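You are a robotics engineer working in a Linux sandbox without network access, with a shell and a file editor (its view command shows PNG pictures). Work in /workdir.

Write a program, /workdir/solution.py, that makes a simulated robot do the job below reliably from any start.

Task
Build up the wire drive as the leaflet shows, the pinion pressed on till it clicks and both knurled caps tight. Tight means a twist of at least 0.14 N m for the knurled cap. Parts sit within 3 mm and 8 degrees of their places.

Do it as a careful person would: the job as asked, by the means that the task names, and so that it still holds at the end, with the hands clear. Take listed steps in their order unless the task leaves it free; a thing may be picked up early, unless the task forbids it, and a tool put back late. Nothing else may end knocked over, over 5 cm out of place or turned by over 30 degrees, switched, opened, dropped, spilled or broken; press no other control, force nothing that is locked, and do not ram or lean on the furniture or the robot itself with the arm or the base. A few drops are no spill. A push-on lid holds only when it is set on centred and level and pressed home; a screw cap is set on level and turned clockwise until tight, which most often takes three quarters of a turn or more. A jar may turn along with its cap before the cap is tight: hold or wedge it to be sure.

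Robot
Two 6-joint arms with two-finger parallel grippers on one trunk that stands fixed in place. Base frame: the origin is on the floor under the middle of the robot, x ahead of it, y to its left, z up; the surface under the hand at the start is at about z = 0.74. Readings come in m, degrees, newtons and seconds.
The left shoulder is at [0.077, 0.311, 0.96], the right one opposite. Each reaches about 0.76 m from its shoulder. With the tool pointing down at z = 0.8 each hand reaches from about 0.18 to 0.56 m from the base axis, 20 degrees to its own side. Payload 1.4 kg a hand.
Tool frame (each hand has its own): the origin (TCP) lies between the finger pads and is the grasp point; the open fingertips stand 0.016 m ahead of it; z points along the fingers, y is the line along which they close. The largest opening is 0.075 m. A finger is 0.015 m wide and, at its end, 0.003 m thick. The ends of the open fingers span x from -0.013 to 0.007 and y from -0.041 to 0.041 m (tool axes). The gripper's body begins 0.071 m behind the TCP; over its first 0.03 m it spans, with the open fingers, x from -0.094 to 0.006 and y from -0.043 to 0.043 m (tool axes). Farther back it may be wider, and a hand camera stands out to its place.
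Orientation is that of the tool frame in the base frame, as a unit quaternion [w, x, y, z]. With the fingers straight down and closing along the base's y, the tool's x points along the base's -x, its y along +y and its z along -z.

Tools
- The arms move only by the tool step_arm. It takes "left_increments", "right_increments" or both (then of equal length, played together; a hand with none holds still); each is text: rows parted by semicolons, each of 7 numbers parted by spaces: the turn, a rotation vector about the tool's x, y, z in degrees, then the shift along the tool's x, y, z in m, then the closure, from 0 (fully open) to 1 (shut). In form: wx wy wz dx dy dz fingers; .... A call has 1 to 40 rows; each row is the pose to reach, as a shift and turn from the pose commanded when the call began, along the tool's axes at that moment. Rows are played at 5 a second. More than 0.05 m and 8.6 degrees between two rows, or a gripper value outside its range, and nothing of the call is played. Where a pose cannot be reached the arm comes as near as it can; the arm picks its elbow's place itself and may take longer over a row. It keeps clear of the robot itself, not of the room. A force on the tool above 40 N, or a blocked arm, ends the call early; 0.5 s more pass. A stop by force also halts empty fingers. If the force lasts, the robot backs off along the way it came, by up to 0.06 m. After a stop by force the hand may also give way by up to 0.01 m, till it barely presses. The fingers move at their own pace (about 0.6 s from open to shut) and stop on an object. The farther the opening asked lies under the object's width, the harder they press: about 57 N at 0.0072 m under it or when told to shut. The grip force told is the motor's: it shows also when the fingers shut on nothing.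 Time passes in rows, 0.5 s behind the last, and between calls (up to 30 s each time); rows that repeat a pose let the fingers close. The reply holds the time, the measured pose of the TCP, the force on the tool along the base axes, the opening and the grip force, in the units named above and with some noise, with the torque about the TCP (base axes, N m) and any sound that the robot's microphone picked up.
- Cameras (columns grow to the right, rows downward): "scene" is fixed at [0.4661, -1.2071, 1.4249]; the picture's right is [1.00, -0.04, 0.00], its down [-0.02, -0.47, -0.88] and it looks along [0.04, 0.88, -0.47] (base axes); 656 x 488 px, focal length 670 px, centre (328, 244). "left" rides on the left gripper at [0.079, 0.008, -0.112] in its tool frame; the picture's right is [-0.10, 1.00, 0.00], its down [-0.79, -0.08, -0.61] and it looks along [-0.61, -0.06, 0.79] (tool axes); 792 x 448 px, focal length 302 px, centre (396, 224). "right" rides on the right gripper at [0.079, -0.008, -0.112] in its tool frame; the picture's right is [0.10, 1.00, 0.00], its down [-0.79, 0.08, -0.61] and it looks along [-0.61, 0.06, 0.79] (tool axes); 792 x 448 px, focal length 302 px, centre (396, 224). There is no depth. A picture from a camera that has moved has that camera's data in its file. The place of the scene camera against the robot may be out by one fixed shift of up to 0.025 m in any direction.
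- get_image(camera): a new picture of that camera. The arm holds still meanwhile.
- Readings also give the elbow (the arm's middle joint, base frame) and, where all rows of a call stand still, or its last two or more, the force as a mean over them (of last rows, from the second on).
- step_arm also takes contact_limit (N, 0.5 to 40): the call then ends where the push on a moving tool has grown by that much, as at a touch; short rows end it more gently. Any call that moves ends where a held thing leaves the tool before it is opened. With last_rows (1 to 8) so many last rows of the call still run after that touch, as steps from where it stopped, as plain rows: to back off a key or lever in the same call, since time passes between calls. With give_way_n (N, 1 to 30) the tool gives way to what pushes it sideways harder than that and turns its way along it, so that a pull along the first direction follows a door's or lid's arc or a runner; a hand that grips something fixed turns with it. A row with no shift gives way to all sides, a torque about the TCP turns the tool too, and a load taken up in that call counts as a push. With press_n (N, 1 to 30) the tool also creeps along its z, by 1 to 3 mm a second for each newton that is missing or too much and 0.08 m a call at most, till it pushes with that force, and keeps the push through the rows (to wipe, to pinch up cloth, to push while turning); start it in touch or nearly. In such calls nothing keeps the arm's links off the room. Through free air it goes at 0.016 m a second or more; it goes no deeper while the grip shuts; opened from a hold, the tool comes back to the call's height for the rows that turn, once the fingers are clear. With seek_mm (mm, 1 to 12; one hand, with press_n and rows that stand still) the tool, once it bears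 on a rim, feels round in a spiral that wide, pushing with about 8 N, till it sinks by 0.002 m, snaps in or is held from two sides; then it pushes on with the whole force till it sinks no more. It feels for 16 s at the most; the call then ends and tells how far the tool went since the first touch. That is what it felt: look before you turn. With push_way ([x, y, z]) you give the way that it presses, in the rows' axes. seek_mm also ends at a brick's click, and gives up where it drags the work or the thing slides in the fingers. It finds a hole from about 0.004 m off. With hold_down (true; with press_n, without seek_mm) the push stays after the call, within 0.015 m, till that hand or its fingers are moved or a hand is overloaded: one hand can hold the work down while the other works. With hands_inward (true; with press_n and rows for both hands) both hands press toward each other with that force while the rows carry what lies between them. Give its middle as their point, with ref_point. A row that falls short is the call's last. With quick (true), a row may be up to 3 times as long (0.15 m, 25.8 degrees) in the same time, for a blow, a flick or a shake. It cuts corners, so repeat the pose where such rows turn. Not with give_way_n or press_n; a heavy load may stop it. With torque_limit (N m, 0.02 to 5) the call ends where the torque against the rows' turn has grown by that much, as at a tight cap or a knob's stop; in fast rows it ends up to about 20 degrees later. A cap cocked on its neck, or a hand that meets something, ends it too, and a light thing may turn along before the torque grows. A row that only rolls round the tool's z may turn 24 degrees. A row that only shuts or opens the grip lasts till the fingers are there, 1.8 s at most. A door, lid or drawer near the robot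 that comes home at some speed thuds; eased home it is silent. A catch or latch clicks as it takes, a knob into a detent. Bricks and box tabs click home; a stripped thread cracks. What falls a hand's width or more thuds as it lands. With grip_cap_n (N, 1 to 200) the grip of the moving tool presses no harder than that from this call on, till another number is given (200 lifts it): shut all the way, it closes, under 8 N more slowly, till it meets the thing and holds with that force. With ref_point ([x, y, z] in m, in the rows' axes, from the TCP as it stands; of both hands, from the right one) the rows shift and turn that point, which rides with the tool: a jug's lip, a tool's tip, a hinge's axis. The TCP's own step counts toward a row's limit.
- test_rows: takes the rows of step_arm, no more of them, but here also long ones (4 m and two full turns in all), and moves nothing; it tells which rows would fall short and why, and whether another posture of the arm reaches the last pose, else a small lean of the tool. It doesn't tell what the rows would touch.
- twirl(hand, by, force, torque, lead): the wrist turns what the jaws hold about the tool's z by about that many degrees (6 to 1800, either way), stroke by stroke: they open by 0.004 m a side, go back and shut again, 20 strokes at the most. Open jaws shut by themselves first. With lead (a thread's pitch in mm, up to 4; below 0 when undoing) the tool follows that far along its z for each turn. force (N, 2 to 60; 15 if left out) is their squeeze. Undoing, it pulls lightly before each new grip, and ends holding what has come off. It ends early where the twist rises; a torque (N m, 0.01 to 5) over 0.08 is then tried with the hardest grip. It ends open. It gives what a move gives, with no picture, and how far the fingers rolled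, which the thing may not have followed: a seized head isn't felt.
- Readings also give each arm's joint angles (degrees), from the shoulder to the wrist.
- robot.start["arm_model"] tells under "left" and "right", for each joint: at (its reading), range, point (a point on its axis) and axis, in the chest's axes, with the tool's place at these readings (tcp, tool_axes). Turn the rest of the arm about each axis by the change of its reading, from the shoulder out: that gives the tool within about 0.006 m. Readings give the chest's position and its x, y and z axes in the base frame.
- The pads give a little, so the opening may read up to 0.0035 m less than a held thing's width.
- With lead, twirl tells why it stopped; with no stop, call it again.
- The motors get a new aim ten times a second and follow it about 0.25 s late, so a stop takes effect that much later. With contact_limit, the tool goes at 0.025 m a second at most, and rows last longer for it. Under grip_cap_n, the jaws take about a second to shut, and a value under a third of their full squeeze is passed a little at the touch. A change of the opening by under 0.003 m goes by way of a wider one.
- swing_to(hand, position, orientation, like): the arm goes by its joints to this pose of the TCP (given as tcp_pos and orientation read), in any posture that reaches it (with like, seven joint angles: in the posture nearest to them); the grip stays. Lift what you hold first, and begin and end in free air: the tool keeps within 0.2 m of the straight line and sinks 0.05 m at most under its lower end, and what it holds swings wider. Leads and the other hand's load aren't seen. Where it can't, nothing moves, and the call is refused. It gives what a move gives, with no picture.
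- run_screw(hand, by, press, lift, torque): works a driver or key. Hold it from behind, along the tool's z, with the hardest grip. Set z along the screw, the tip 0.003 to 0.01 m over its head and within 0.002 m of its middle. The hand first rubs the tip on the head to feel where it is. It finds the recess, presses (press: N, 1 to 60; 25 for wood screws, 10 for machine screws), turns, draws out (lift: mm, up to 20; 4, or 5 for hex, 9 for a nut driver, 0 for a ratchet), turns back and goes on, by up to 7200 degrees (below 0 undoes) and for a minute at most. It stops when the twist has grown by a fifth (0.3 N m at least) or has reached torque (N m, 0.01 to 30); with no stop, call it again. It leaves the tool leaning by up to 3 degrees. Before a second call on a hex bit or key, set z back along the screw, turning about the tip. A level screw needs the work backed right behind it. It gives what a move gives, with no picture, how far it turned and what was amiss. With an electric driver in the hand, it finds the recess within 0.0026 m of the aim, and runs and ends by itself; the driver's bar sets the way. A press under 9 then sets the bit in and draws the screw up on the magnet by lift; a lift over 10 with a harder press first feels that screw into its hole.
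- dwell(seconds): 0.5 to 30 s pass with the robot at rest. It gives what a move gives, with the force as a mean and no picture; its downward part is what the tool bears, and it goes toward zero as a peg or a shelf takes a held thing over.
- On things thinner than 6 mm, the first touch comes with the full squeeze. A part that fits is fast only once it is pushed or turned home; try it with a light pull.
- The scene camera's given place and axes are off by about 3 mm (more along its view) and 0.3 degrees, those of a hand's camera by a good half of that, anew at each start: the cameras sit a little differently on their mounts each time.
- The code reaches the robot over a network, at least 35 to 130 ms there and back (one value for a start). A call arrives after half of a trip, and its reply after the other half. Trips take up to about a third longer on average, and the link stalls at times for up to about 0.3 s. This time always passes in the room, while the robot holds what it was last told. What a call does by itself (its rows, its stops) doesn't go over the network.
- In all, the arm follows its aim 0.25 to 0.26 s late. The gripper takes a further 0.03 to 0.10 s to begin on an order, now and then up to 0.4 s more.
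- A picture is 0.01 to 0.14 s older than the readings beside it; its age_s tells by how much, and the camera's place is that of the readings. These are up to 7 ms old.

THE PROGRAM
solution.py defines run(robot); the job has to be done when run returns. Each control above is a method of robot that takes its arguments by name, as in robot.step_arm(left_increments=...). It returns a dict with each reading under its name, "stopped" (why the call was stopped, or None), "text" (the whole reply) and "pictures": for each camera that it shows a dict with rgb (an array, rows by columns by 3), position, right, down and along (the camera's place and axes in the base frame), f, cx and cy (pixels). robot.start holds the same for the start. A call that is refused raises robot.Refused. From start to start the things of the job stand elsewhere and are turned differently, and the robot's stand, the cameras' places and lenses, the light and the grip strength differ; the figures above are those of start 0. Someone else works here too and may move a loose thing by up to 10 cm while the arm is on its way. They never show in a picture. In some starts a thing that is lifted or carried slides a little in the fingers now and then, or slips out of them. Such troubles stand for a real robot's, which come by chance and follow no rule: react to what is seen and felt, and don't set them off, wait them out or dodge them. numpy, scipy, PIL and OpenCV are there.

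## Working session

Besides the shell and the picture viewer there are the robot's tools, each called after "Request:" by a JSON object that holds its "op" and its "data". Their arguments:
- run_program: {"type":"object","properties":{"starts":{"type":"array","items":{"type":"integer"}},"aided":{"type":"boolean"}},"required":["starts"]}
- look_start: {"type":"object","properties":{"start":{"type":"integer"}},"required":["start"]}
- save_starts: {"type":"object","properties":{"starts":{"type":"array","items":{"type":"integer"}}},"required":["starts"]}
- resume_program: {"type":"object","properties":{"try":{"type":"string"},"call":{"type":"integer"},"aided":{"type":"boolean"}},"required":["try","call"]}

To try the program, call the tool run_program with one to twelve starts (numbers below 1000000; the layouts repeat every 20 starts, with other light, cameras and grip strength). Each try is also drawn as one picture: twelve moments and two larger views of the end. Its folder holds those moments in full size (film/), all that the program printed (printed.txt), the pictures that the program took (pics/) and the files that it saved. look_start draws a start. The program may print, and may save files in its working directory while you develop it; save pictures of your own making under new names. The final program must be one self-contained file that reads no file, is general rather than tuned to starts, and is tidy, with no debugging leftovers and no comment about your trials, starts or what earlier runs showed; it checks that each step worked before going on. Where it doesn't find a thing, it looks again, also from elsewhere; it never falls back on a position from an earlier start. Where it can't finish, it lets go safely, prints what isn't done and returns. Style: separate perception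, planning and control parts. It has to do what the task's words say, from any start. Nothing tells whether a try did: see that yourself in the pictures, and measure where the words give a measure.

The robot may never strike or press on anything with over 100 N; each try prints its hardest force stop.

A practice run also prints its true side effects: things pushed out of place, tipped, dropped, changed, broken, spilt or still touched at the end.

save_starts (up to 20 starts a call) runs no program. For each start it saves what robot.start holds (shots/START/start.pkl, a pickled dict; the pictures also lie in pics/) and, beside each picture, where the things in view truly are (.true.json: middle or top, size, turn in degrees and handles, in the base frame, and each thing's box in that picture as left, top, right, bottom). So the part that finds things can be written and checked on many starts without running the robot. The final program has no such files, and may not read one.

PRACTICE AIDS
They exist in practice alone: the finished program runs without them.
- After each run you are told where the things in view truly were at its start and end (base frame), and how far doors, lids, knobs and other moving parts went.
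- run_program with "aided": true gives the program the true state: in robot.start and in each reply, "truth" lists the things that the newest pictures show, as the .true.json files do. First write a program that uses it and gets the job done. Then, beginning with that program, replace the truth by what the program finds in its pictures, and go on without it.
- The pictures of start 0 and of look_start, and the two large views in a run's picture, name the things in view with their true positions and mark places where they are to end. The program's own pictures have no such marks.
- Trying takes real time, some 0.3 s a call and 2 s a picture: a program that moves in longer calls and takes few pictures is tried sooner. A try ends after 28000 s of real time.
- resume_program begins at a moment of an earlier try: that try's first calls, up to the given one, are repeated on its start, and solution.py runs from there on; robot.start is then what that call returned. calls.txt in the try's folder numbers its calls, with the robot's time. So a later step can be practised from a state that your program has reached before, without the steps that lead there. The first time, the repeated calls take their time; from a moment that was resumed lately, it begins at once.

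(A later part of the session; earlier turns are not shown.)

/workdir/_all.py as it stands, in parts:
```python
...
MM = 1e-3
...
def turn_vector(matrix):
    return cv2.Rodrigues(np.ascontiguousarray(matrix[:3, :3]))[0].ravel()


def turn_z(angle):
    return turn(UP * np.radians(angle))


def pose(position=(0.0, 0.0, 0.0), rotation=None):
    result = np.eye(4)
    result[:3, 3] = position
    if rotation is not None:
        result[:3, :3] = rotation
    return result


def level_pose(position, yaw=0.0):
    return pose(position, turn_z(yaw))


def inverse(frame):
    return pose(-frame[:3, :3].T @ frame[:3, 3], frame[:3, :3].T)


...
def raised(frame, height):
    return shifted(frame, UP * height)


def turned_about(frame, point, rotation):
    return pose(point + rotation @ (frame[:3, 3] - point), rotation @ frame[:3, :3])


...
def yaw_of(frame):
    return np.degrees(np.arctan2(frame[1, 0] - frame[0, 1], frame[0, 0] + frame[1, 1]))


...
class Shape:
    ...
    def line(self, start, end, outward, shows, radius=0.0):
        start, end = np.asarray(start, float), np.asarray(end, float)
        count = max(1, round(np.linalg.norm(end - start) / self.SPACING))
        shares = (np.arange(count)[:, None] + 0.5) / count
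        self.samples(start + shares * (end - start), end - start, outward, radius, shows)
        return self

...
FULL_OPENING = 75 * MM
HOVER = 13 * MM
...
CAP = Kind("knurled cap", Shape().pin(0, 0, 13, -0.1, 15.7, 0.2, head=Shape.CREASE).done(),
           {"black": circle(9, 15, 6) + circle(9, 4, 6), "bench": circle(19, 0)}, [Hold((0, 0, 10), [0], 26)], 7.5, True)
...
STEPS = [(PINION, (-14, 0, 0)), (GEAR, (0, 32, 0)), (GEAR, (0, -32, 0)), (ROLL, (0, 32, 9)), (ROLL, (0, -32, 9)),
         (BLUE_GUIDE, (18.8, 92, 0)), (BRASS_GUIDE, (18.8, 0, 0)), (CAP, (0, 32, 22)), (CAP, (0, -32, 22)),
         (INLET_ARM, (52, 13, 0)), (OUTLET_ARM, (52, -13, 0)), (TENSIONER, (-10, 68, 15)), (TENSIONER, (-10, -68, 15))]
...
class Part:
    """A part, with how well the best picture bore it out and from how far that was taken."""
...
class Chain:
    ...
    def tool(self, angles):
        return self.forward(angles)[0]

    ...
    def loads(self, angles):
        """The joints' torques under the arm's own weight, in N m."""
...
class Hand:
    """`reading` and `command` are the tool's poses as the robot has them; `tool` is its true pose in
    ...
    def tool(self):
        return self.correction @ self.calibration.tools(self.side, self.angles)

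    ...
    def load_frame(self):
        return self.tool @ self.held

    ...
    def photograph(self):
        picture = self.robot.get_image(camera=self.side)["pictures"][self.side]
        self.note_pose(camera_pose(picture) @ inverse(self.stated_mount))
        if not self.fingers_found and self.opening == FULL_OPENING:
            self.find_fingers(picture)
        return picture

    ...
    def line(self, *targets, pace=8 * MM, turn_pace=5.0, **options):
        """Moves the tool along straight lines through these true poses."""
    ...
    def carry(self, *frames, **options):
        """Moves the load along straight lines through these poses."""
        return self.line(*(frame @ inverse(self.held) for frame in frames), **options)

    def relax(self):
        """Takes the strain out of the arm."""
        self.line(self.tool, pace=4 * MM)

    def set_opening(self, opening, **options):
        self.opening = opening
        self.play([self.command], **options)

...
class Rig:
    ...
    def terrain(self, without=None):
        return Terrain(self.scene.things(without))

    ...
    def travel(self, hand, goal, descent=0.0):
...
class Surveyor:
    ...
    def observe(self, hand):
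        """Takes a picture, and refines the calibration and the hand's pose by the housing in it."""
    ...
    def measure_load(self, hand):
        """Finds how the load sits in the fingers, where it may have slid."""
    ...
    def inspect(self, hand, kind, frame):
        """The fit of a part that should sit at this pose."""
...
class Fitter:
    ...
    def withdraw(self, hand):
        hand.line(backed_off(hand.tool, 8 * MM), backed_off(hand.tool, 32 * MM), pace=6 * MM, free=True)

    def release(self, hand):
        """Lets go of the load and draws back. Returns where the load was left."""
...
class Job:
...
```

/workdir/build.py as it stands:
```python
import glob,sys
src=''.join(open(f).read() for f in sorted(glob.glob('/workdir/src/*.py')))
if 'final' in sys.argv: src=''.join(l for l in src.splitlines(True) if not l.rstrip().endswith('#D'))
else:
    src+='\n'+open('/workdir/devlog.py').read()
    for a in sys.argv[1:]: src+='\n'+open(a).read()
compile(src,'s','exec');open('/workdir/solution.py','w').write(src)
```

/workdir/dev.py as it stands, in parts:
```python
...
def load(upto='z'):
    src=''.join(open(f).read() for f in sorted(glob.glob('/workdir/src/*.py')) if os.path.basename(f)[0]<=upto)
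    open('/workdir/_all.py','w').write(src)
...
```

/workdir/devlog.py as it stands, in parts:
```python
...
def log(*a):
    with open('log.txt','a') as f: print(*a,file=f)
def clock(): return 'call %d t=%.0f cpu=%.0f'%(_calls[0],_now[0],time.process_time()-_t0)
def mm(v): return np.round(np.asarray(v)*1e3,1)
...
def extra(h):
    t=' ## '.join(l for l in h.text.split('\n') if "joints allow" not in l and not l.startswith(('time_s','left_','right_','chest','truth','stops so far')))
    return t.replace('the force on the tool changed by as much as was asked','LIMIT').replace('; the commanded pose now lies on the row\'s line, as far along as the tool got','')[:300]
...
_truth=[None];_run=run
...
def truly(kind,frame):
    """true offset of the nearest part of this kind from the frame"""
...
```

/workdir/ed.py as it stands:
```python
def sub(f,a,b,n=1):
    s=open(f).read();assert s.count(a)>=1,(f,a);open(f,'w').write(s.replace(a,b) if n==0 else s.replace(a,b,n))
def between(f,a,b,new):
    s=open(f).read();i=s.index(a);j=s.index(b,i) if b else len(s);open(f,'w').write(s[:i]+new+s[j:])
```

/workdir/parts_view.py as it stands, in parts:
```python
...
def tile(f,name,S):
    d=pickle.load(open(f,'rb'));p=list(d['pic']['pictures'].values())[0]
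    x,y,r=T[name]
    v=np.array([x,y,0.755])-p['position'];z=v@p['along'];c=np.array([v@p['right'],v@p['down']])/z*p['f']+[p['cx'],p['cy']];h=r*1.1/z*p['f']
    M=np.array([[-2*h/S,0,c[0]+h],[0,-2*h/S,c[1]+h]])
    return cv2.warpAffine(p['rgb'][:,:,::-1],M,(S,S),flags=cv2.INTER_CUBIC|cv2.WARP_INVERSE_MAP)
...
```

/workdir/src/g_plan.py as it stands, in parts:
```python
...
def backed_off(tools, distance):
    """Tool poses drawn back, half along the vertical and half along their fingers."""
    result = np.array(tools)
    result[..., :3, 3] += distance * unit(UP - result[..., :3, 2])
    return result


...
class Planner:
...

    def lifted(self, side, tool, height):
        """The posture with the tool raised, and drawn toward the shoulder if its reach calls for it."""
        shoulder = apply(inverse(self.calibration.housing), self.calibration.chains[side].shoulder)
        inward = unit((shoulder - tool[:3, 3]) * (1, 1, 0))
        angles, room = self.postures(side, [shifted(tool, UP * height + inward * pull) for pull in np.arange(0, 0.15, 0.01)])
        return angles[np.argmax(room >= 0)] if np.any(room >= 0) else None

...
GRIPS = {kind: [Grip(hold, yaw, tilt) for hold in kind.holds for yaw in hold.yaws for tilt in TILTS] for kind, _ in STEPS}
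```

```bash
cd /workdir; grep -B9 "TROUBLE" runs/015_start0/log.txt | cut -c1-200
cat > res.py <<'E'
"""res.py run pic exp.py : builds a solution that restores the state at that picture and calls experiment(job,hand)"""
import sys,pickle,base64,subprocess
run,n,exp=sys.argv[1:4]
d=pickle.load(open(f'runs/{run}/k{int(n):03d}.pkl','rb'));d.pop('picture')
try: st=pickle.load(open(f'runs/{run}/start.pkl','rb'))
except Exception: raise
st={k:st[k] for k in ('arm_model','chest position','chest axes')}
open('_res.py','w').write(f'''
import base64
def _run(robot):
    d,st=pickle.loads(base64.b64decode({base64.b64encode(pickle.dumps((d,st)))!r}))
    KN={{k.name:k for k,_ in STEPS}}
    r=robot.r.step_arm(**{{d['side']+'_increments':'0 0 0 0 0 0 %f'%(1-d['opening']/FULL_OPENING)}})
    fake=dict(position=[0,0,0],right=[1,0,0],down=[0,1,0],along=[0,0,1])
    robot.start={{**r,**st,'pictures':dict(left=fake,right=fake)}};ff=Hand.find_fingers;Hand.find_fingers=lambda *a:None
    job=Job(robot);Hand.find_fingers=ff;job.rig.calibration.__dict__.update(d['cal']);S=job.scene
    S.loose=[Part(KN[n],f,s,0.25) for n,f,s in d['loose']];S.fitted=[Part(KN[n],f) for n,f in d['fitted']];S.holders={{KN[n]:f for n,f in d['holders'].items()}}
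    for s,h in job.rig.hands.items(): h.__dict__.update(d['hands'][s])
    h=job.rig.active=job.rig.hands[d['side']];h.correction=d['correction'];_calls[0]=d['call']+1
    if d['load']: h.load=Part(KN[d['load']],d['tool']@d['held']);h.held=d['held'];h.hold=h.load.kind.holds[d['hold']]
    pickle.dump({{**pickle.load(open('start.pkl','rb')),**st}},open('start.pkl','wb'))
    experiment(job,h)
''')
subprocess.run(['python','build.py','_res.py',exp]);print('resume',run,'call',d['call'])
E
cat > exp_cap.py <<'E'
def experiment(job,hand):
    seat=pose((0,0.032,0.022));F=job.fitter;L=job.surveyor
    def state(tag):
        lag=np.degrees(turn_vector(hand.command@inverse(hand.reading)))
        log('CAP',tag,'yaw %.0f'%yaw_of(hand.load_frame),mm(hand.load_frame[:3,3]-seat[:3,3]),'lag',np.round(lag,2),'Tz %.0f'%(hand.torque[2]*100),'F',hand.force,extra(hand),truly(CAP,seat))
    z=5.5;stop=False
    for stroke in range(9):
        y=yaw_of(hand.load_frame);state('begin')
        while y>-78 and not stop:
            y=max(y-10,-80);z=(hand.load_frame-seat)[2,3]/MM
            hand.carry(raised(seat,(z-1.5)*MM)@level_pose((0,0,0),y));state('turn')
            stop=hand.torque[2]>0.3 or hand.stopped
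        L.observe(hand);state('end')
        if stop: break
        hand.relax();part,hand.load=hand.load,None;z=(hand.tool@hand.held-seat)[2,3];hand.set_opening(0.036)
        hand.carry(*[raised(seat,z)@level_pose((0,0,0),y) for y in range(-70,1,10)],free=True)
        L.observe(hand);hand.carry(raised(seat,z));hand.set_opening(0.0);hand.load=part;L.measure_load(hand)
    hand.relax();hand.load=None;hand.set_opening(0.04);F.withdraw(hand);L.inspect(hand,CAP,seat)
E
python res.py 015_start0 80 exp_cap.py
```

```text
    r rows 3  miss [ 0.1 -1.3 -0. ] F [-1.3 -2.7 -0.6] T [-2.  1. -2.] gap 34.2 
  housing 0.91 198 [1.8 -0.1 -0.8|0.2 0.5 -0.1]
  pic 14 call 30 t=98 cpu=50
  locate 0.67 91 [-0.0 0.0 -0.3|0.1 0.0 0.0] TRUE [-1.6 -1.2 -0. ] yaw -5 tilt 0
    r rows 7 {'contact_limit': 15} miss [-0.  -0.4 -1.1] F [-2.5 -2.9  1.3] T [-4. -1. -3.] gap 34.2 
  at grip [-0.1 -0.4 -1.1|-0.3 -0.1 -0.2]
    r rows 1  miss [ 0.3  0.3 -1.3] F [-2.3 -3.4  0.4] T [ 1.  0. -1.] gap 25.4 
    r rows 1  miss [ 0.2  0.4 -1.2] F [-1.1 -1.4 -0.4] T [ 0. -1.  1.] gap 34.2 
    r rows 6  miss [-0.3 -0.2 -4.5] F [ 0.2 -0.7 -0.2] T [ 3. -1.  0.] gap 34.2 
TROUBLE pinion the fingers missed the part
--
  pic 41 call 105 t=217 cpu=77
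  locate 0.72 210 [0.7 -0.7 0.9|0.2 -0.0 0.0] TRUE [-0.3 -0.4 -0.9] yaw 4 tilt 0
    r rows 4  miss [-0.7 -0.3 -0.4] F [-1.4 -0.4  1.4] T [-2.  1.  3.] gap 42.9 
  housing 0.75 94 [1.1 -0.5 -0.4|0.4 0.3 -0.1]
  pic 42 call 107 t=222 cpu=80
  locate 0.72 213 [0.3 -0.6 0.7|0.1 0.0 0.0] TRUE [-0.7  0.2 -0.7] yaw 4 tilt 0
    r rows 7 {'contact_limit': 15} miss [-2.4 -1.9  2.3] F [-8.1 -3.2  8.1] T [ 11. -63. -15.] gap 42.4 
  at grip [-2.5 -1.8 2.4|-0.2 0.8 -0.1]
    r rows 6  miss [ 0.8  0.6 -3.8] F [ 1.9  1.8 -0.8] T [-1.  0. -3.] gap 42.6 
TROUBLE feed roll the fingers missed the part
resume 015_start0 call 211
```

Request:
{"op": "resume_program", "data": {"try": "runs/015_start0", "call": 211, "aided": true}}

```text
start 0: the program ran to its end; ended at 567 s after 145 calls; force stops 0; side effects: none; picture: runs/016_start0/film.png
truly, at the start (base frame, m): brass wire guide middle [0.49, -0.235, 0.766], turned -90.0 degrees; blue wire guide middle [0.49, -0.295, 0.766], turned -90.0 degrees; drive gear middle [0.429, 0.21, 0.751], turned -58.0 degrees; feed roll middle [0.441, 0.043, 0.746], turned -86.0 degrees; inlet pressure arm middle [0.632, -0.236, 0.756], turned -100.0 degrees; tensioner middle [0.452, -0.426, 0.751], turned 146.0 degrees; drive gear middle [0.525, 0.18, 0.751], turned -112.0 degrees; feed roll middle [0.592, 0.178, 0.746], turned -76.0 degrees; outlet pressure arm middle [0.625, -0.413, 0.756], turned -111.0 degrees; tensioner middle [0.556, -0.295, 0.751], turned 156.0 degrees; motor pinion middle [0.438, 0.101, 0.75], turned -95.0 degrees; knurled cap middle [0.47, 0.285, 0.748], turned -114.0 degrees; knurled cap middle [0.658, 0.375, 0.748], turned -64.0 degrees
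truly, at the end (base frame, m): brass wire guide middle [0.539, -0.05, 0.817], turned -90.0 degrees; blue wire guide middle [0.539, 0.042, 0.817], turned -90.0 degrees; drive gear middle [0.52, -0.018, 0.819], turned -79.0 degrees; feed roll middle [0.52, -0.082, 0.823], turned -86.0 degrees; inlet pressure arm middle [0.632, -0.236, 0.756], turned -100.0 degrees; tensioner middle [0.452, -0.426, 0.751], turned 146.0 degrees; drive gear middle [0.52, -0.082, 0.819], turned -132.0 degrees; feed roll middle [0.52, -0.018, 0.823], turned -113.0 degrees; outlet pressure arm middle [0.625, -0.413, 0.756], turned -111.0 degrees; tensioner middle [0.556, -0.295, 0.751], turned 156.0 degrees; motor pinion middle [0.506, -0.05, 0.819], turned -116.0 degrees; knurled cap middle [0.52, -0.018, 0.842], turned -102.0 degrees; knurled cap middle [0.658, 0.375, 0.748], turned -64.0 degrees; leaflet middle [0.797, 0.052, 0.873], turned -71.0 degrees
```

```bash
cd /workdir; grep -E "CAP|held|inspect|Trace|Error" runs/016_start0/log.txt | cut -c1-190
```

```text
CAP begin yaw -40 [0.2 0.9 5.3] lag [-0.2 -0.  -0. ] Tz 1 F [ 1.1 -1.5  5.3]  TRUE [0.  0.  5.7] yaw -63 tilt 0
CAP turn yaw -50 [0.6 0.6 6. ] lag [ 0.1 -0.  -0.2] Tz 6 F [ 1.8 -1.5  5.9]  TRUE [0.  0.  5.7] yaw -63 tilt 0
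CAP turn yaw -59 [ 0.7 -0.1  5.7] lag [ 0.2  0.1 -0.6] Tz 5 F [-2.9  0.7  1.7]  TRUE [0.  0.  5.7] yaw -63 tilt 0
CAP turn yaw -70 [ 1.  -0.6  6.1] lag [ 0.1  0.  -0.3] Tz 1 F [ 1.6 -0.8  1. ]  TRUE [0.  0.  5.7] yaw -63 tilt 0
CAP turn yaw -79 [ 1.4 -0.   6.1] lag [ 0.3  0.1 -0.5] Tz 5 F [-1.5  0.1 -2. ]  TRUE [0.  0.  5.7] yaw -63 tilt 0
CAP end yaw -79 [ 0.2 -0.7  4.9] lag [ 0.2  0.1 -0.6] Tz 5 F [-1.5  0.1 -2. ]  TRUE [0.  0.  5.7] yaw -103 tilt 0
  held 0.69 0.71 55 [-0.9 -0.0 -1.1|-0.0 -0.2 0.0] [-1.7 0.0 -0.8|-0.2 0.9 0.2]  TRUE [-0.9  0.   0.7] yaw -103 tilt 0
CAP begin yaw -0 [ 0.9 -0.   5. ] lag [-0.   0.1 -0. ] Tz 2 F [-1.7  1.5  0.6]  TRUE [0.  0.  5.7] yaw -103 tilt 0
CAP turn yaw -9 [1.4 1.  4.5] lag [-0.1  0.2 -0.8] Tz 5 F [0.5 0.4 4.8]  TRUE [0.  0.  5.7] yaw -103 tilt 0
CAP turn yaw -19 [1.1 0.5 4.3] lag [ 0.1  0.1 -0.7] Tz -1 F [ 2.9 -2.1  6.1]  TRUE [0.  0.  5.7] yaw -103 tilt 0
CAP turn yaw -29 [1.3 0.  4.4] lag [ 0.1  0.2 -0.8] Tz 2 F [ 3.3 -2.2  5.4]  TRUE [0.  0.  5.7] yaw -103 tilt 0
CAP turn yaw -39 [ 1.2 -0.2  4.3] lag [ 0.2  0.1 -0.6] Tz 8 F [ 3.1 -2.2  4.8]  TRUE [0.  0.  5.7] yaw -103 tilt 0
CAP turn yaw -50 [1.4 0.  4.3] lag [ 0.1  0.2 -0.5] Tz 2 F [-3.6  1.5  0.5]  TRUE [0.  0.  5.7] yaw -103 tilt 0
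CAP turn yaw -60 [ 1.4 -0.   4. ] lag [-0.1  0.  -0.3] Tz 7 F [-4.6  3.3  0. ]  TRUE [0.  0.  5.7] yaw -103 tilt 0
CAP turn yaw -69 [ 1.3 -0.4  4.6] lag [ 0.4  0.3 -0.7] Tz 4 F [ 3.8 -2.4  5.5]  TRUE [0.  0.  5.7] yaw -103 tilt 0
CAP turn yaw -80 [ 1.2 -1.   4.8] lag [ 0.2  0.3 -0.4] Tz 1 F [-1.   0.4  0.1]  TRUE [0.  0.  5.7] yaw -103 tilt 0
CAP end yaw -79 [ 0.3 -1.2  4.1] lag [ 0.1  0.3 -0.5] Tz 1 F [-1.   0.4  0.1]  TRUE [0.  0.  4.7] yaw 178 tilt 0
  held 0.69 0.72 59 [0.5 0.1 1.2|-0.1 -0.1 0.0] [-0.1 0.1 1.6|-0.6 -0.2 0.7]  TRUE [-0.6  0.  -0. ] yaw 178 tilt 0
CAP begin yaw 0 [ 0.6 -0.   4.7] lag [-0.1  0.2 -0.1] Tz 1 F [ 1.3 -2.4  1.9]  TRUE [0.  0.  4.7] yaw 178 tilt 0
CAP turn yaw -9 [0.9 0.2 4.3] lag [ 0.1  0.2 -0.8] Tz 5 F [ 2.5 -2.4  4.6]  TRUE [0.  0.  4.7] yaw 178 tilt 0
CAP turn yaw -19 [0.7 0.  3.8] lag [-0.1  0.1 -0.9] Tz 5 F [-1.3  2.2  3.6]  TRUE [0.  0.  4.7] yaw 178 tilt 0
CAP turn yaw -29 [ 0.4 -0.4  3.5] lag [ 0.2  0.2 -1. ] Tz 4 F [-2.8  2.5  2.1]  TRUE [0.  0.  4.7] yaw 178 tilt 0
CAP turn yaw -39 [ 0.2 -0.6  3.3] lag [ 0.4  0.1 -0.8] Tz 7 F [-2.5  1.7  1.3]  TRUE [0.  0.  4.7] yaw 178 tilt 0
CAP turn yaw -49 [ 0.1 -0.8  3.4] lag [ 0.5  0.1 -1. ] Tz 6 F [-0.9  1.5  4.4]  TRUE [0.  0.  4.7] yaw 178 tilt 0
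CAP turn yaw -59 [-0.3 -1.5  3.5] lag [ 0.7  0.1 -1. ] Tz 3 F [-1.   1.6  2.3]  TRUE [0.  0.  4.7] yaw 178 tilt 0
CAP turn yaw -69 [-0.1 -1.1  3.4] lag [ 0.6 -0.  -0.9] Tz 7 F [-3.6  2.2  0.4]  TRUE [0.  0.  4.7] yaw 178 tilt 0
CAP turn yaw -79 [ 0.1 -1.4  4.1] lag [ 0.7  0.1 -1. ] Tz 6 F [ 2.1 -0.2  5.6]  TRUE [0.  0.  4.7] yaw 178 tilt 0
CAP end yaw -79 [ 0.3 -0.8  3.9] lag [ 0.6  0.1 -1. ] Tz 6 F [ 2.1 -0.2  5.6]  TRUE [0.  0.  4.7] yaw 99 tilt 0
  held 0.72 0.72 58 [0.5 0.0 0.9|-0.0 0.2 0.0] [0.4 0.0 1.0|-0.2 0.3 0.2]  TRUE [-0.3  0.   0.1] yaw 99 tilt 0
CAP begin yaw 0 [ 0.3 -0.   4.6] lag [-0.1  0.1 -0.2] Tz -1 F [-2.   2.7  0.6]  TRUE [0.  0.  4.7] yaw 99 tilt 0
CAP turn yaw -9 [0.7 0.5 4.3] lag [-0.1  0.3 -0.9] Tz 6 F [ 2.3 -2.1  5.1]  TRUE [0.  0.  4.7] yaw 99 tilt 0
CAP turn yaw -19 [0.5 0.5 4. ] lag [-0.1  0.2 -1. ] Tz 3 F [ 0.6 -0.5  4.6]  TRUE [0.  0.  4.7] yaw 99 tilt 0
CAP turn yaw -29 [0.4 0.3 3.9] lag [ 0.2  0.1 -0.8] Tz 5 F [-1.5  1.9  1.4]  TRUE [0.  0.  4.7] yaw 99 tilt 0
CAP turn yaw -39 [-0.3 -0.5  4. ] lag [ 0.3  0.3 -0.6] Tz 6 F [ 3.2 -1.8  4.3]  TRUE [0.  0.  4.7] yaw 99 tilt 0
CAP turn yaw -49 [-0.4 -0.3  3.7] lag [ 0.5  0.2 -0.9] Tz 2 F [ 0.1 -0.4  4.6]  TRUE [0.  0.  4.7] yaw 99 tilt 0
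CAP turn yaw -59 [-0.6 -0.9  3.1] lag [ 0.1  0.  -0.9] Tz 3 F [-2.9  2.4  1.6]  TRUE [0.  0.  4.7] yaw 99 tilt 0
CAP turn yaw -69 [-0.5 -0.8  3.5] lag [ 0.6  0.1 -1.3] Tz 6 F [-2.1  1.5  1.9]  TRUE [0.  0.  4.7] yaw 99 tilt 0
CAP turn yaw -79 [-0.7 -1.3  3.6] lag [ 0.5 -0.1 -1.2] Tz 8 F [-4.4  2.9  1.9]  TRUE [0.  0.  4.7] yaw 99 tilt 0
CAP end yaw -78 [ 0.2 -0.7  3.7] lag [ 0.4  0.  -1.1] Tz 8 F [-4.4  2.9  1.9]  TRUE [0.  0.  4.7] yaw 21 tilt 0
  held 0.70 0.73 55 [0.4 -0.1 0.5|0.1 0.4 -0.0] [0.7 -0.1 0.3|-0.1 0.8 0.1]  TRUE [0.2 0.  0. ] yaw 21 tilt 0
CAP begin yaw 0 [-0.2 -0.   4.7] lag [-0.2  0.4 -0.3] Tz 0 F [-3.1  2.1 -0.7]  TRUE [0.  0.  4.7] yaw 21 tilt 0
CAP turn yaw -9 [0.1 1.3 3.9] lag [-0.1  0.3 -0.6] Tz 4 F [-3.5  2.6  0.9]  TRUE [0.  0.  4.7] yaw 21 tilt 0
CAP turn yaw -19 [-0.4  0.4  4.2] lag [-0.1  0.5 -0.9] Tz 2 F [ 3.2 -2.5  4.5]  TRUE [0.  0.  4.7] yaw 21 tilt 0
CAP turn yaw -29 [-0.1  0.8  3.7] lag [-0.1  0.2 -0.7] Tz 2 F [ 1.  -0.9  6.9]  TRUE [0.  0.  4.7] yaw 21 tilt 0
CAP turn yaw -39 [-0.2  0.7  3.9] lag [-0.1  0.2 -0.7] Tz 4 F [ 2.4 -0.1  5.2]  TRUE [0.  0.  4.7] yaw 21 tilt 0
CAP turn yaw -49 [-0.3  0.8  3.5] lag [ 0.   0.5 -1.1] Tz 6 F [-1.2  1.3  2. ]  TRUE [0.  0.  4.7] yaw 21 tilt 0
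CAP turn yaw -59 [-0.3  0.7  3.8] lag [-0.3  0.1 -0.8] Tz 4 F [ 1.9 -0.5  6.9]  TRUE [0.  0.  4.7] yaw 21 tilt 0
CAP turn yaw -69 [-0.1  0.6  3.9] lag [-0.2  0.5 -0.7] Tz 4 F [ 1.9 -1.1  6.5]  TRUE [0.  0.  4.7] yaw 21 tilt 0
CAP turn yaw -79 [-0.   1.   3.6] lag [-0.2  0.3 -0.7] Tz 8 F [-4.9  2.8  0.8]  TRUE [0.  0.  4.7] yaw 21 tilt 0
CAP end yaw -79 [0.2 0.  3.9] lag [-0.3  0.4 -0.7] Tz 8 F [-4.9  2.8  0.8]  TRUE [0.  0.  4.7] yaw -58 tilt 0
  held 0.75 0.76 56 [0.7 0.1 1.1|0.0 0.1 -0.0] [0.3 0.0 1.4|-0.1 0.6 0.1]  TRUE [-0.1  0.   0.5] yaw -59 tilt 0
CAP begin yaw 0 [ 0.1 -0.   4.2] lag [-0.1  0.2 -0.2] Tz -2 F [ 3.  -2.   2.9]  TRUE [0.  0.  4.7] yaw -59 tilt 0
CAP turn yaw -9 [-0.3 -0.5  3.5] lag [-0.1  0.3 -1.1] Tz 6 F [ 2.9 -2.4  4.3]  TRUE [0.  0.  4.7] yaw -59 tilt 0
CAP turn yaw -19 [0.1 0.4 3.5] lag [ 0.2  0.2 -0.8] Tz 9 F [ 3.1 -2.9  5. ]  TRUE [0.  0.  4.7] yaw -59 tilt 0
CAP turn yaw -29 [-0.2  0.4  2.8] lag [-0.1  0.  -1.1] Tz 4 F [-1.3  0.9  1.7]  TRUE [0.  0.  4.7] yaw -59 tilt 0
CAP turn yaw -39 [-0.4 -0.2  2.9] lag [ 0.2 -0.1 -0.8] Tz 3 F [ 2.1 -0.8  5.6]  TRUE [0.  0.  4.7] yaw -59 tilt 0
CAP turn yaw -49 [-0.4 -0.1  2.7] lag [ 0.3  0.2 -1. ] Tz 6 F [-3.5  1.6  0.2]  TRUE [0.  0.  4.7] yaw -59 tilt 0
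CAP turn yaw -59 [-0.7 -0.6  3. ] lag [ 0.3  0.1 -0.7] Tz 5 F [ 2.8 -1.4  5.5]  TRUE [0.  0.  4.7] yaw -59 tilt 0
CAP turn yaw -69 [-0.9 -0.7  3. ] lag [ 0.  -0.2 -0.9] Tz 3 F [-0.5  0.7  1. ]  TRUE [0.  0.  4.7] yaw -59 tilt 0
CAP turn yaw -79 [-0.7 -0.6  2.7] lag [ 0.3  0.1 -1.1] Tz 11 F [-3.5  1.7  0. ]  TRUE [0.  0.  4.7] yaw -59 tilt 0
CAP end yaw -78 [ 0.1 -0.4  3.4] lag [ 0.2  0.1 -1.2] Tz 11 F [-3.5  1.7  0. ]  TRUE [0.  0.  3.7] yaw -137 tilt 0
  held 0.75 0.77 52 [0.3 -0.1 0.6|-0.1 0.1 0.0] [0.0 -0.1 0.8|-0.3 0.5 0.4]  TRUE [-0.   0.1 -0.3] yaw -137 tilt 0
CAP begin yaw 0 [ 0.  -0.1  4. ] lag [-0.1  0.2 -0.2] Tz 4 F [ 2.5 -2.7  2.2]  TRUE [0.  0.  3.7] yaw -137 tilt 0
CAP turn yaw -9 [0.1 0.3 3.3] lag [ 0.1  0.6 -0.6] Tz 5 F [ 2.9 -2.   5.9]  TRUE [0.  0.  3.7] yaw -137 tilt 0
CAP turn yaw -19 [0.5 0.4 2.9] lag [-0.1  0.1 -1.1] Tz 4 F [ 0.5 -1.   5.3]  TRUE [0.  0.  3.7] yaw -137 tilt 0
CAP turn yaw -29 [-0.4  0.2  2.5] lag [ 0.1  0.3 -0.9] Tz 8 F [-2.7  1.7  1.7]  TRUE [0.  0.  3.7] yaw -137 tilt 0
CAP turn yaw -39 [-0.5 -0.2  2.4] lag [ 0.1  0.2 -1.1] Tz 7 F [-1.7  1.5  3.8]  TRUE [0.  0.  3.7] yaw -137 tilt 0
CAP turn yaw -49 [-0.6 -0.3  2.2] lag [ 0.1  0.2 -1.3] Tz 3 F [-2.9  2.3  0.8]  TRUE [0.  0.  3.7] yaw -137 tilt 0
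CAP turn yaw -59 [-1.  -0.5  2.3] lag [ 0.1  0.1 -0.8] Tz 6 F [-4.2  3.4  1.7]  TRUE [0.  0.  3.7] yaw -137 tilt 0
CAP turn yaw -69 [-0.2  0.2  2.3] lag [ 0.1 -0.  -0.5] Tz 5 F [-4.5  3.9  0.9]  TRUE [0.  0.  3.7] yaw -137 tilt 0
CAP turn yaw -79 [-0.6 -0.5  2.7] lag [ 0.2  0.2 -0.9] Tz 4 F [-4.2  1.9  1.1]  TRUE [0.  0.  3.7] yaw -137 tilt 0
CAP end yaw -79 [ 0.2 -0.4  3.3] lag [ 0.1  0.2 -1. ] Tz 4 F [-4.2  1.9  1.1]  TRUE [0.  0.  3.7] yaw 144 tilt 0
  held 0.34 0.76 53 [-0.4 0.1 -0.5|0.0 -0.1 -0.0] [1.3 -0.0 2.3|-0.4 -0.0 0.4] SLID TRUE [-0.4  0.   0.1] yaw 144 tilt 0
CAP begin yaw 0 [ 0.4 -0.   3.6] lag [-0.2  0.2 -0.1] Tz 2 F [ 3.5 -3.4  1.2]  TRUE [0.  0.  3.7] yaw 144 tilt 0
CAP turn yaw -8 [ 0.1 -0.3  2.5] lag [ 0.2  0.4 -1.1] Tz 6 F [ 2.5 -1.8  5. ]  TRUE [0.  0.  3.7] yaw 144 tilt 0
CAP turn yaw -19 [-0.1 -0.8  2.4] lag [-0.1  0.2 -1.1] Tz 6 F [ 1.3 -1.4  4.7]  TRUE [0.  0.  3.7] yaw 144 tilt 0
CAP turn yaw -29 [ 0.  -0.2  2. ] lag [ 0.2  0.4 -0.8] Tz 1 F [ 2.9 -2.8  5. ]  TRUE [0.  0.  3.7] yaw 144 tilt 0
CAP turn yaw -39 [ 0.1 -0.4  1.9] lag [ 0.   0.4 -0.8] Tz 6 F [ 1.  -0.9  5.4]  TRUE [0.  0.  3.7] yaw 144 tilt 0
CAP turn yaw -49 [-0.3 -0.6  1.7] lag [ 0.   0.3 -1.1] Tz 5 F [ 0.  -0.2  6. ]  TRUE [0.  0.  3.7] yaw 144 tilt 0
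CAP turn yaw -59 [-0.5 -0.8  2. ] lag [ 0.1  0.4 -0.9] Tz 7 F [-4.4  2.   2. ]  TRUE [0.  0.  3.7] yaw 144 tilt 0
CAP turn yaw -69 [ 0.  -0.2  1.7] lag [ 0.1  0.2 -0.6] Tz 2 F [-4.9  2.7 -0.4]  TRUE [0.  0.  3.7] yaw 144 tilt 0
CAP turn yaw -79 [-0.1 -0.4  2.1] lag [ 0.1  0.4 -0.8] Tz 1 F [ 2.6 -1.4  5.9]  TRUE [0.  0.  3.7] yaw 144 tilt 0
CAP end yaw -78 [ 0.3 -0.7  2.9] lag [ 0.1  0.5 -0.9] Tz 1 F [ 2.6 -1.4  5.9]  TRUE [0.  0.  3.7] yaw 65 tilt 0
  held 0.72 0.74 53 [0.2 -0.0 0.1|-0.0 0.2 0.0] [-0.2 -0.0 0.3|-0.2 0.8 0.2]  TRUE [-0.7  0.1  0.5] yaw 66 tilt 0
CAP begin yaw 0 [ 0.7 -0.1  3.2] lag [-0.1  0.2 -0.3] Tz -3 F [ 1.8 -0.9  2.7]  TRUE [0.  0.  3.7] yaw 66 tilt 0
CAP turn yaw -9 [ 0.2 -0.1  2.5] lag [ 0.2  0.3 -1.2] Tz 8 F [ 2.5 -2.7  4.7]  TRUE [0.  0.  3.7] yaw 66 tilt 0
CAP turn yaw -18 [-0.1 -0.1  2.1] lag [ 0.4  0.4 -1.2] Tz 7 F [ 2.7 -0.9  6.1]  TRUE [0.  0.  3.7] yaw 66 tilt 0
CAP turn yaw -28 [-0.2 -0.5  2.1] lag [ 0.5  0.1 -1.3] Tz 5 F [ 2.8 -2.2  4.8]  TRUE [0.  0.  3.7] yaw 66 tilt 0
CAP turn yaw -38 [-0.6 -1.   1.6] lag [ 0.4 -0.  -1.2] Tz 3 F [-4.3  4.1  1.2]  TRUE [0.  0.  3.7] yaw 66 tilt 0
CAP turn yaw -48 [-1.  -1.   1.4] lag [ 0.5 -0.2 -1.3] Tz 4 F [-2.8  2.7  1.2]  TRUE [0.  0.  3.7] yaw 66 tilt 0
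CAP turn yaw -59 [-1.  -0.8  1.5] lag [ 0.5 -0.1 -1.2] Tz 6 F [-2.5  2.5  1.6]  TRUE [0.  0.  3.7] yaw 66 tilt 0
CAP turn yaw -68 [-0.9 -1.2  1.5] lag [ 0.5 -0.2 -1.2] Tz 2 F [-2.7  2.3  0.4]  TRUE [0.  0.  3.7] yaw 66 tilt 0
CAP turn yaw -78 [-1.3 -1.4  1.9] lag [ 0.6  0.  -1.2] Tz 4 F [ 0.4 -0.1  4.7]  TRUE [0.  0.  3.7] yaw 66 tilt 0
CAP end yaw -78 [ 0.2 -1.2  2.4] lag [ 0.6  0.  -1.3] Tz 4 F [ 0.4 -0.1  4.7]  TRUE [0.  0.  3.7] yaw -13 tilt 0
  held 0.75 0.78 53 [0.5 -0.0 0.5|-0.1 0.4 0.0] [0.9 -0.2 0.2|-0.4 0.7 0.4]  TRUE [-0.1  0.   0.4] yaw -12 tilt 0
  inspect 0.49 0.57 87 [0.8 -0.2 1.9|-0.0 -0.0 -0.0] [-6.5 5.5 -8.6|17.9 -8.6 0.0] TRUE [0.  0.  3.7] yaw -12 tilt 0
```

```bash
cd /workdir; python - <<'E'
from ed import *
sub('src/g_plan.py','''    def lifted(self''','''    def stroke(self, kind, frame, terrain):
        """The hand, grip and tool poses for the longest clockwise turn of a round part about its axis."""
        frames = np.array([frame @ level_pose((0, 0, 0), -spin) for spin in range(0, 720, 6)])
        grips, strokes = [grip for grip in GRIPS[kind] if grip.hold is kind.holds[0]], []
        for side in self.calibration.chains:
            for grip, costs in zip(grips, np.tile(self.costs(side, frames[:60], grips, HOVER, terrain), 2)):
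                postures = self.postures(side, frames @ grip.tool)[0]
                smooth = np.r_[np.abs(np.diff(postures, axis=0)).max(1) < 0.5, False]
                for first in np.flatnonzero(costs[:60] < 12):
                    count = min(np.argmin((costs[first:] < 12) & smooth[first:]), 28)
                    if count > 3:
                        arc = slice(first, first + count)
                        strokes.append((costs[arc].mean() - count, side, grip, frames[arc] @ grip.tool))
        return min(strokes, key=lambda stroke: stroke[0])[1:] if strokes else None

    def lifted(self''')
E
cat > exp_cap.py <<'E'
def experiment(job,hand):
    seat=pose((0,0.032,0.022));F=job.fitter;L=job.surveyor;rig=job.rig
    def state(tag):
        lag=np.degrees(turn_vector(hand.command@inverse(hand.reading)))
        log('CAP',tag,'yaw %.1f'%yaw_of(hand.tool@inverse(grip.tool)),mm((hand.tool@inverse(grip.tool))[:3,3]-seat[:3,3]),'lag',np.round(lag,2),'Tz %.0f'%(hand.torque[2]*100),'F',hand.force,extra(hand),truly(CAP,seat),clock())
    part=F.release(hand);terrain=rig.terrain();job.scene.fitted.append(part)
    side,grip,tools=job.planner.stroke(CAP,seat,terrain);hand=rig.hands[side];z=5.5*MM;hand.opening=0.034
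    log('CAP stroke',side,grip.tilt,len(tools))
    rig.travel(hand,backed_off(raised(tools[0],z),0.025));L.observe(hand)
    hand.line(raised(tools[0],z),pace=4*MM,free=True)
    for stroke in range(16):
        hand.set_opening(0.0,grip_cap_n=15);state('begin')
        hand.line(*[raised(t,z-1.25*MM*k*6/360) for k,t in enumerate(tools)][1:],turn_pace=7,torque_limit=0.25);stop=hand.stopped
        z=max(0,z-1.25*MM*len(tools)*6/360);hand.photograph();state('end')
        hand.set_opening(0.034)
        hand.line(*[raised(t,z) for t in tools[::-1] if yaw_of(t@inverse(hand.tool))>0 or not stop],turn_pace=7,free=True)
        if stop or (stroke>2 and abs(_truth[0] and 0)) : break
        if z<=0 and stroke>12: break
    L.observe(hand)
    for cap in (6,10,15,20,30,200):
        hand.line(raised(tools[0],0),free=True);hand.set_opening(0.0,grip_cap_n=cap);state('cap %d'%cap)
        for a in range(2,21,2):
            hand.line(turned_about(tools[0],seat[:3,3],turn_z(-a)));state('step')
            if hand.torque[2]>0.9:break
        hand.photograph();state('after');hand.set_opening(0.034)
    F.withdraw(hand);L.inspect(hand,CAP,seat)
E
python res.py 015_start0 80 exp_cap.py
```

```text
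resume 015_start0 call 211
```

Request:
{"op": "resume_program", "data": {"try": "runs/015_start0", "call": 211, "aided": true}}

```text
start 0: the program ran to its end; ended at 632 s after 150 calls; force stops 0; side effects: none; picture: runs/017_start0/film.png
truly, at the start (base frame, m): brass wire guide middle [0.49, -0.235, 0.766], turned -90.0 degrees; blue wire guide middle [0.49, -0.295, 0.766], turned -90.0 degrees; drive gear middle [0.429, 0.21, 0.751], turned -58.0 degrees; feed roll middle [0.441, 0.043, 0.746], turned -86.0 degrees; inlet pressure arm middle [0.632, -0.236, 0.756], turned -100.0 degrees; tensioner middle [0.452, -0.426, 0.751], turned 146.0 degrees; drive gear middle [0.525, 0.18, 0.751], turned -112.0 degrees; feed roll middle [0.592, 0.178, 0.746], turned -76.0 degrees; outlet pressure arm middle [0.625, -0.413, 0.756], turned -111.0 degrees; tensioner middle [0.556, -0.295, 0.751], turned 156.0 degrees; motor pinion middle [0.438, 0.101, 0.75], turned -95.0 degrees; knurled cap middle [0.47, 0.285, 0.748], turned -114.0 degrees; knurled cap middle [0.658, 0.375, 0.748], turned -64.0 degrees
truly, at the end (base frame, m): brass wire guide middle [0.539, -0.05, 0.817], turned -90.0 degrees; blue wire guide middle [0.539, 0.042, 0.817], turned -90.0 degrees; drive gear middle [0.52, -0.018, 0.819], turned -79.0 degrees; feed roll middle [0.52, -0.082, 0.823], turned -86.0 degrees; inlet pressure arm middle [0.632, -0.236, 0.756], turned -100.0 degrees; tensioner middle [0.452, -0.426, 0.751], turned 146.0 degrees; drive gear middle [0.52, -0.082, 0.819], turned -132.0 degrees; feed roll middle [0.52, -0.017, 0.823], turned -117.0 degrees; outlet pressure arm middle [0.625, -0.413, 0.756], turned -111.0 degrees; tensioner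 middle [0.556, -0.295, 0.751], turned 156.0 degrees; motor pinion middle [0.506, -0.05, 0.819], turned -116.0 degrees; knurled cap middle [0.52, -0.018, 0.839], turned -168.0 degrees; knurled cap middle [0.658, 0.375, 0.748], turned -64.0 degrees; leaflet middle [0.797, 0.052, 0.873], turned -71.0 degrees
```

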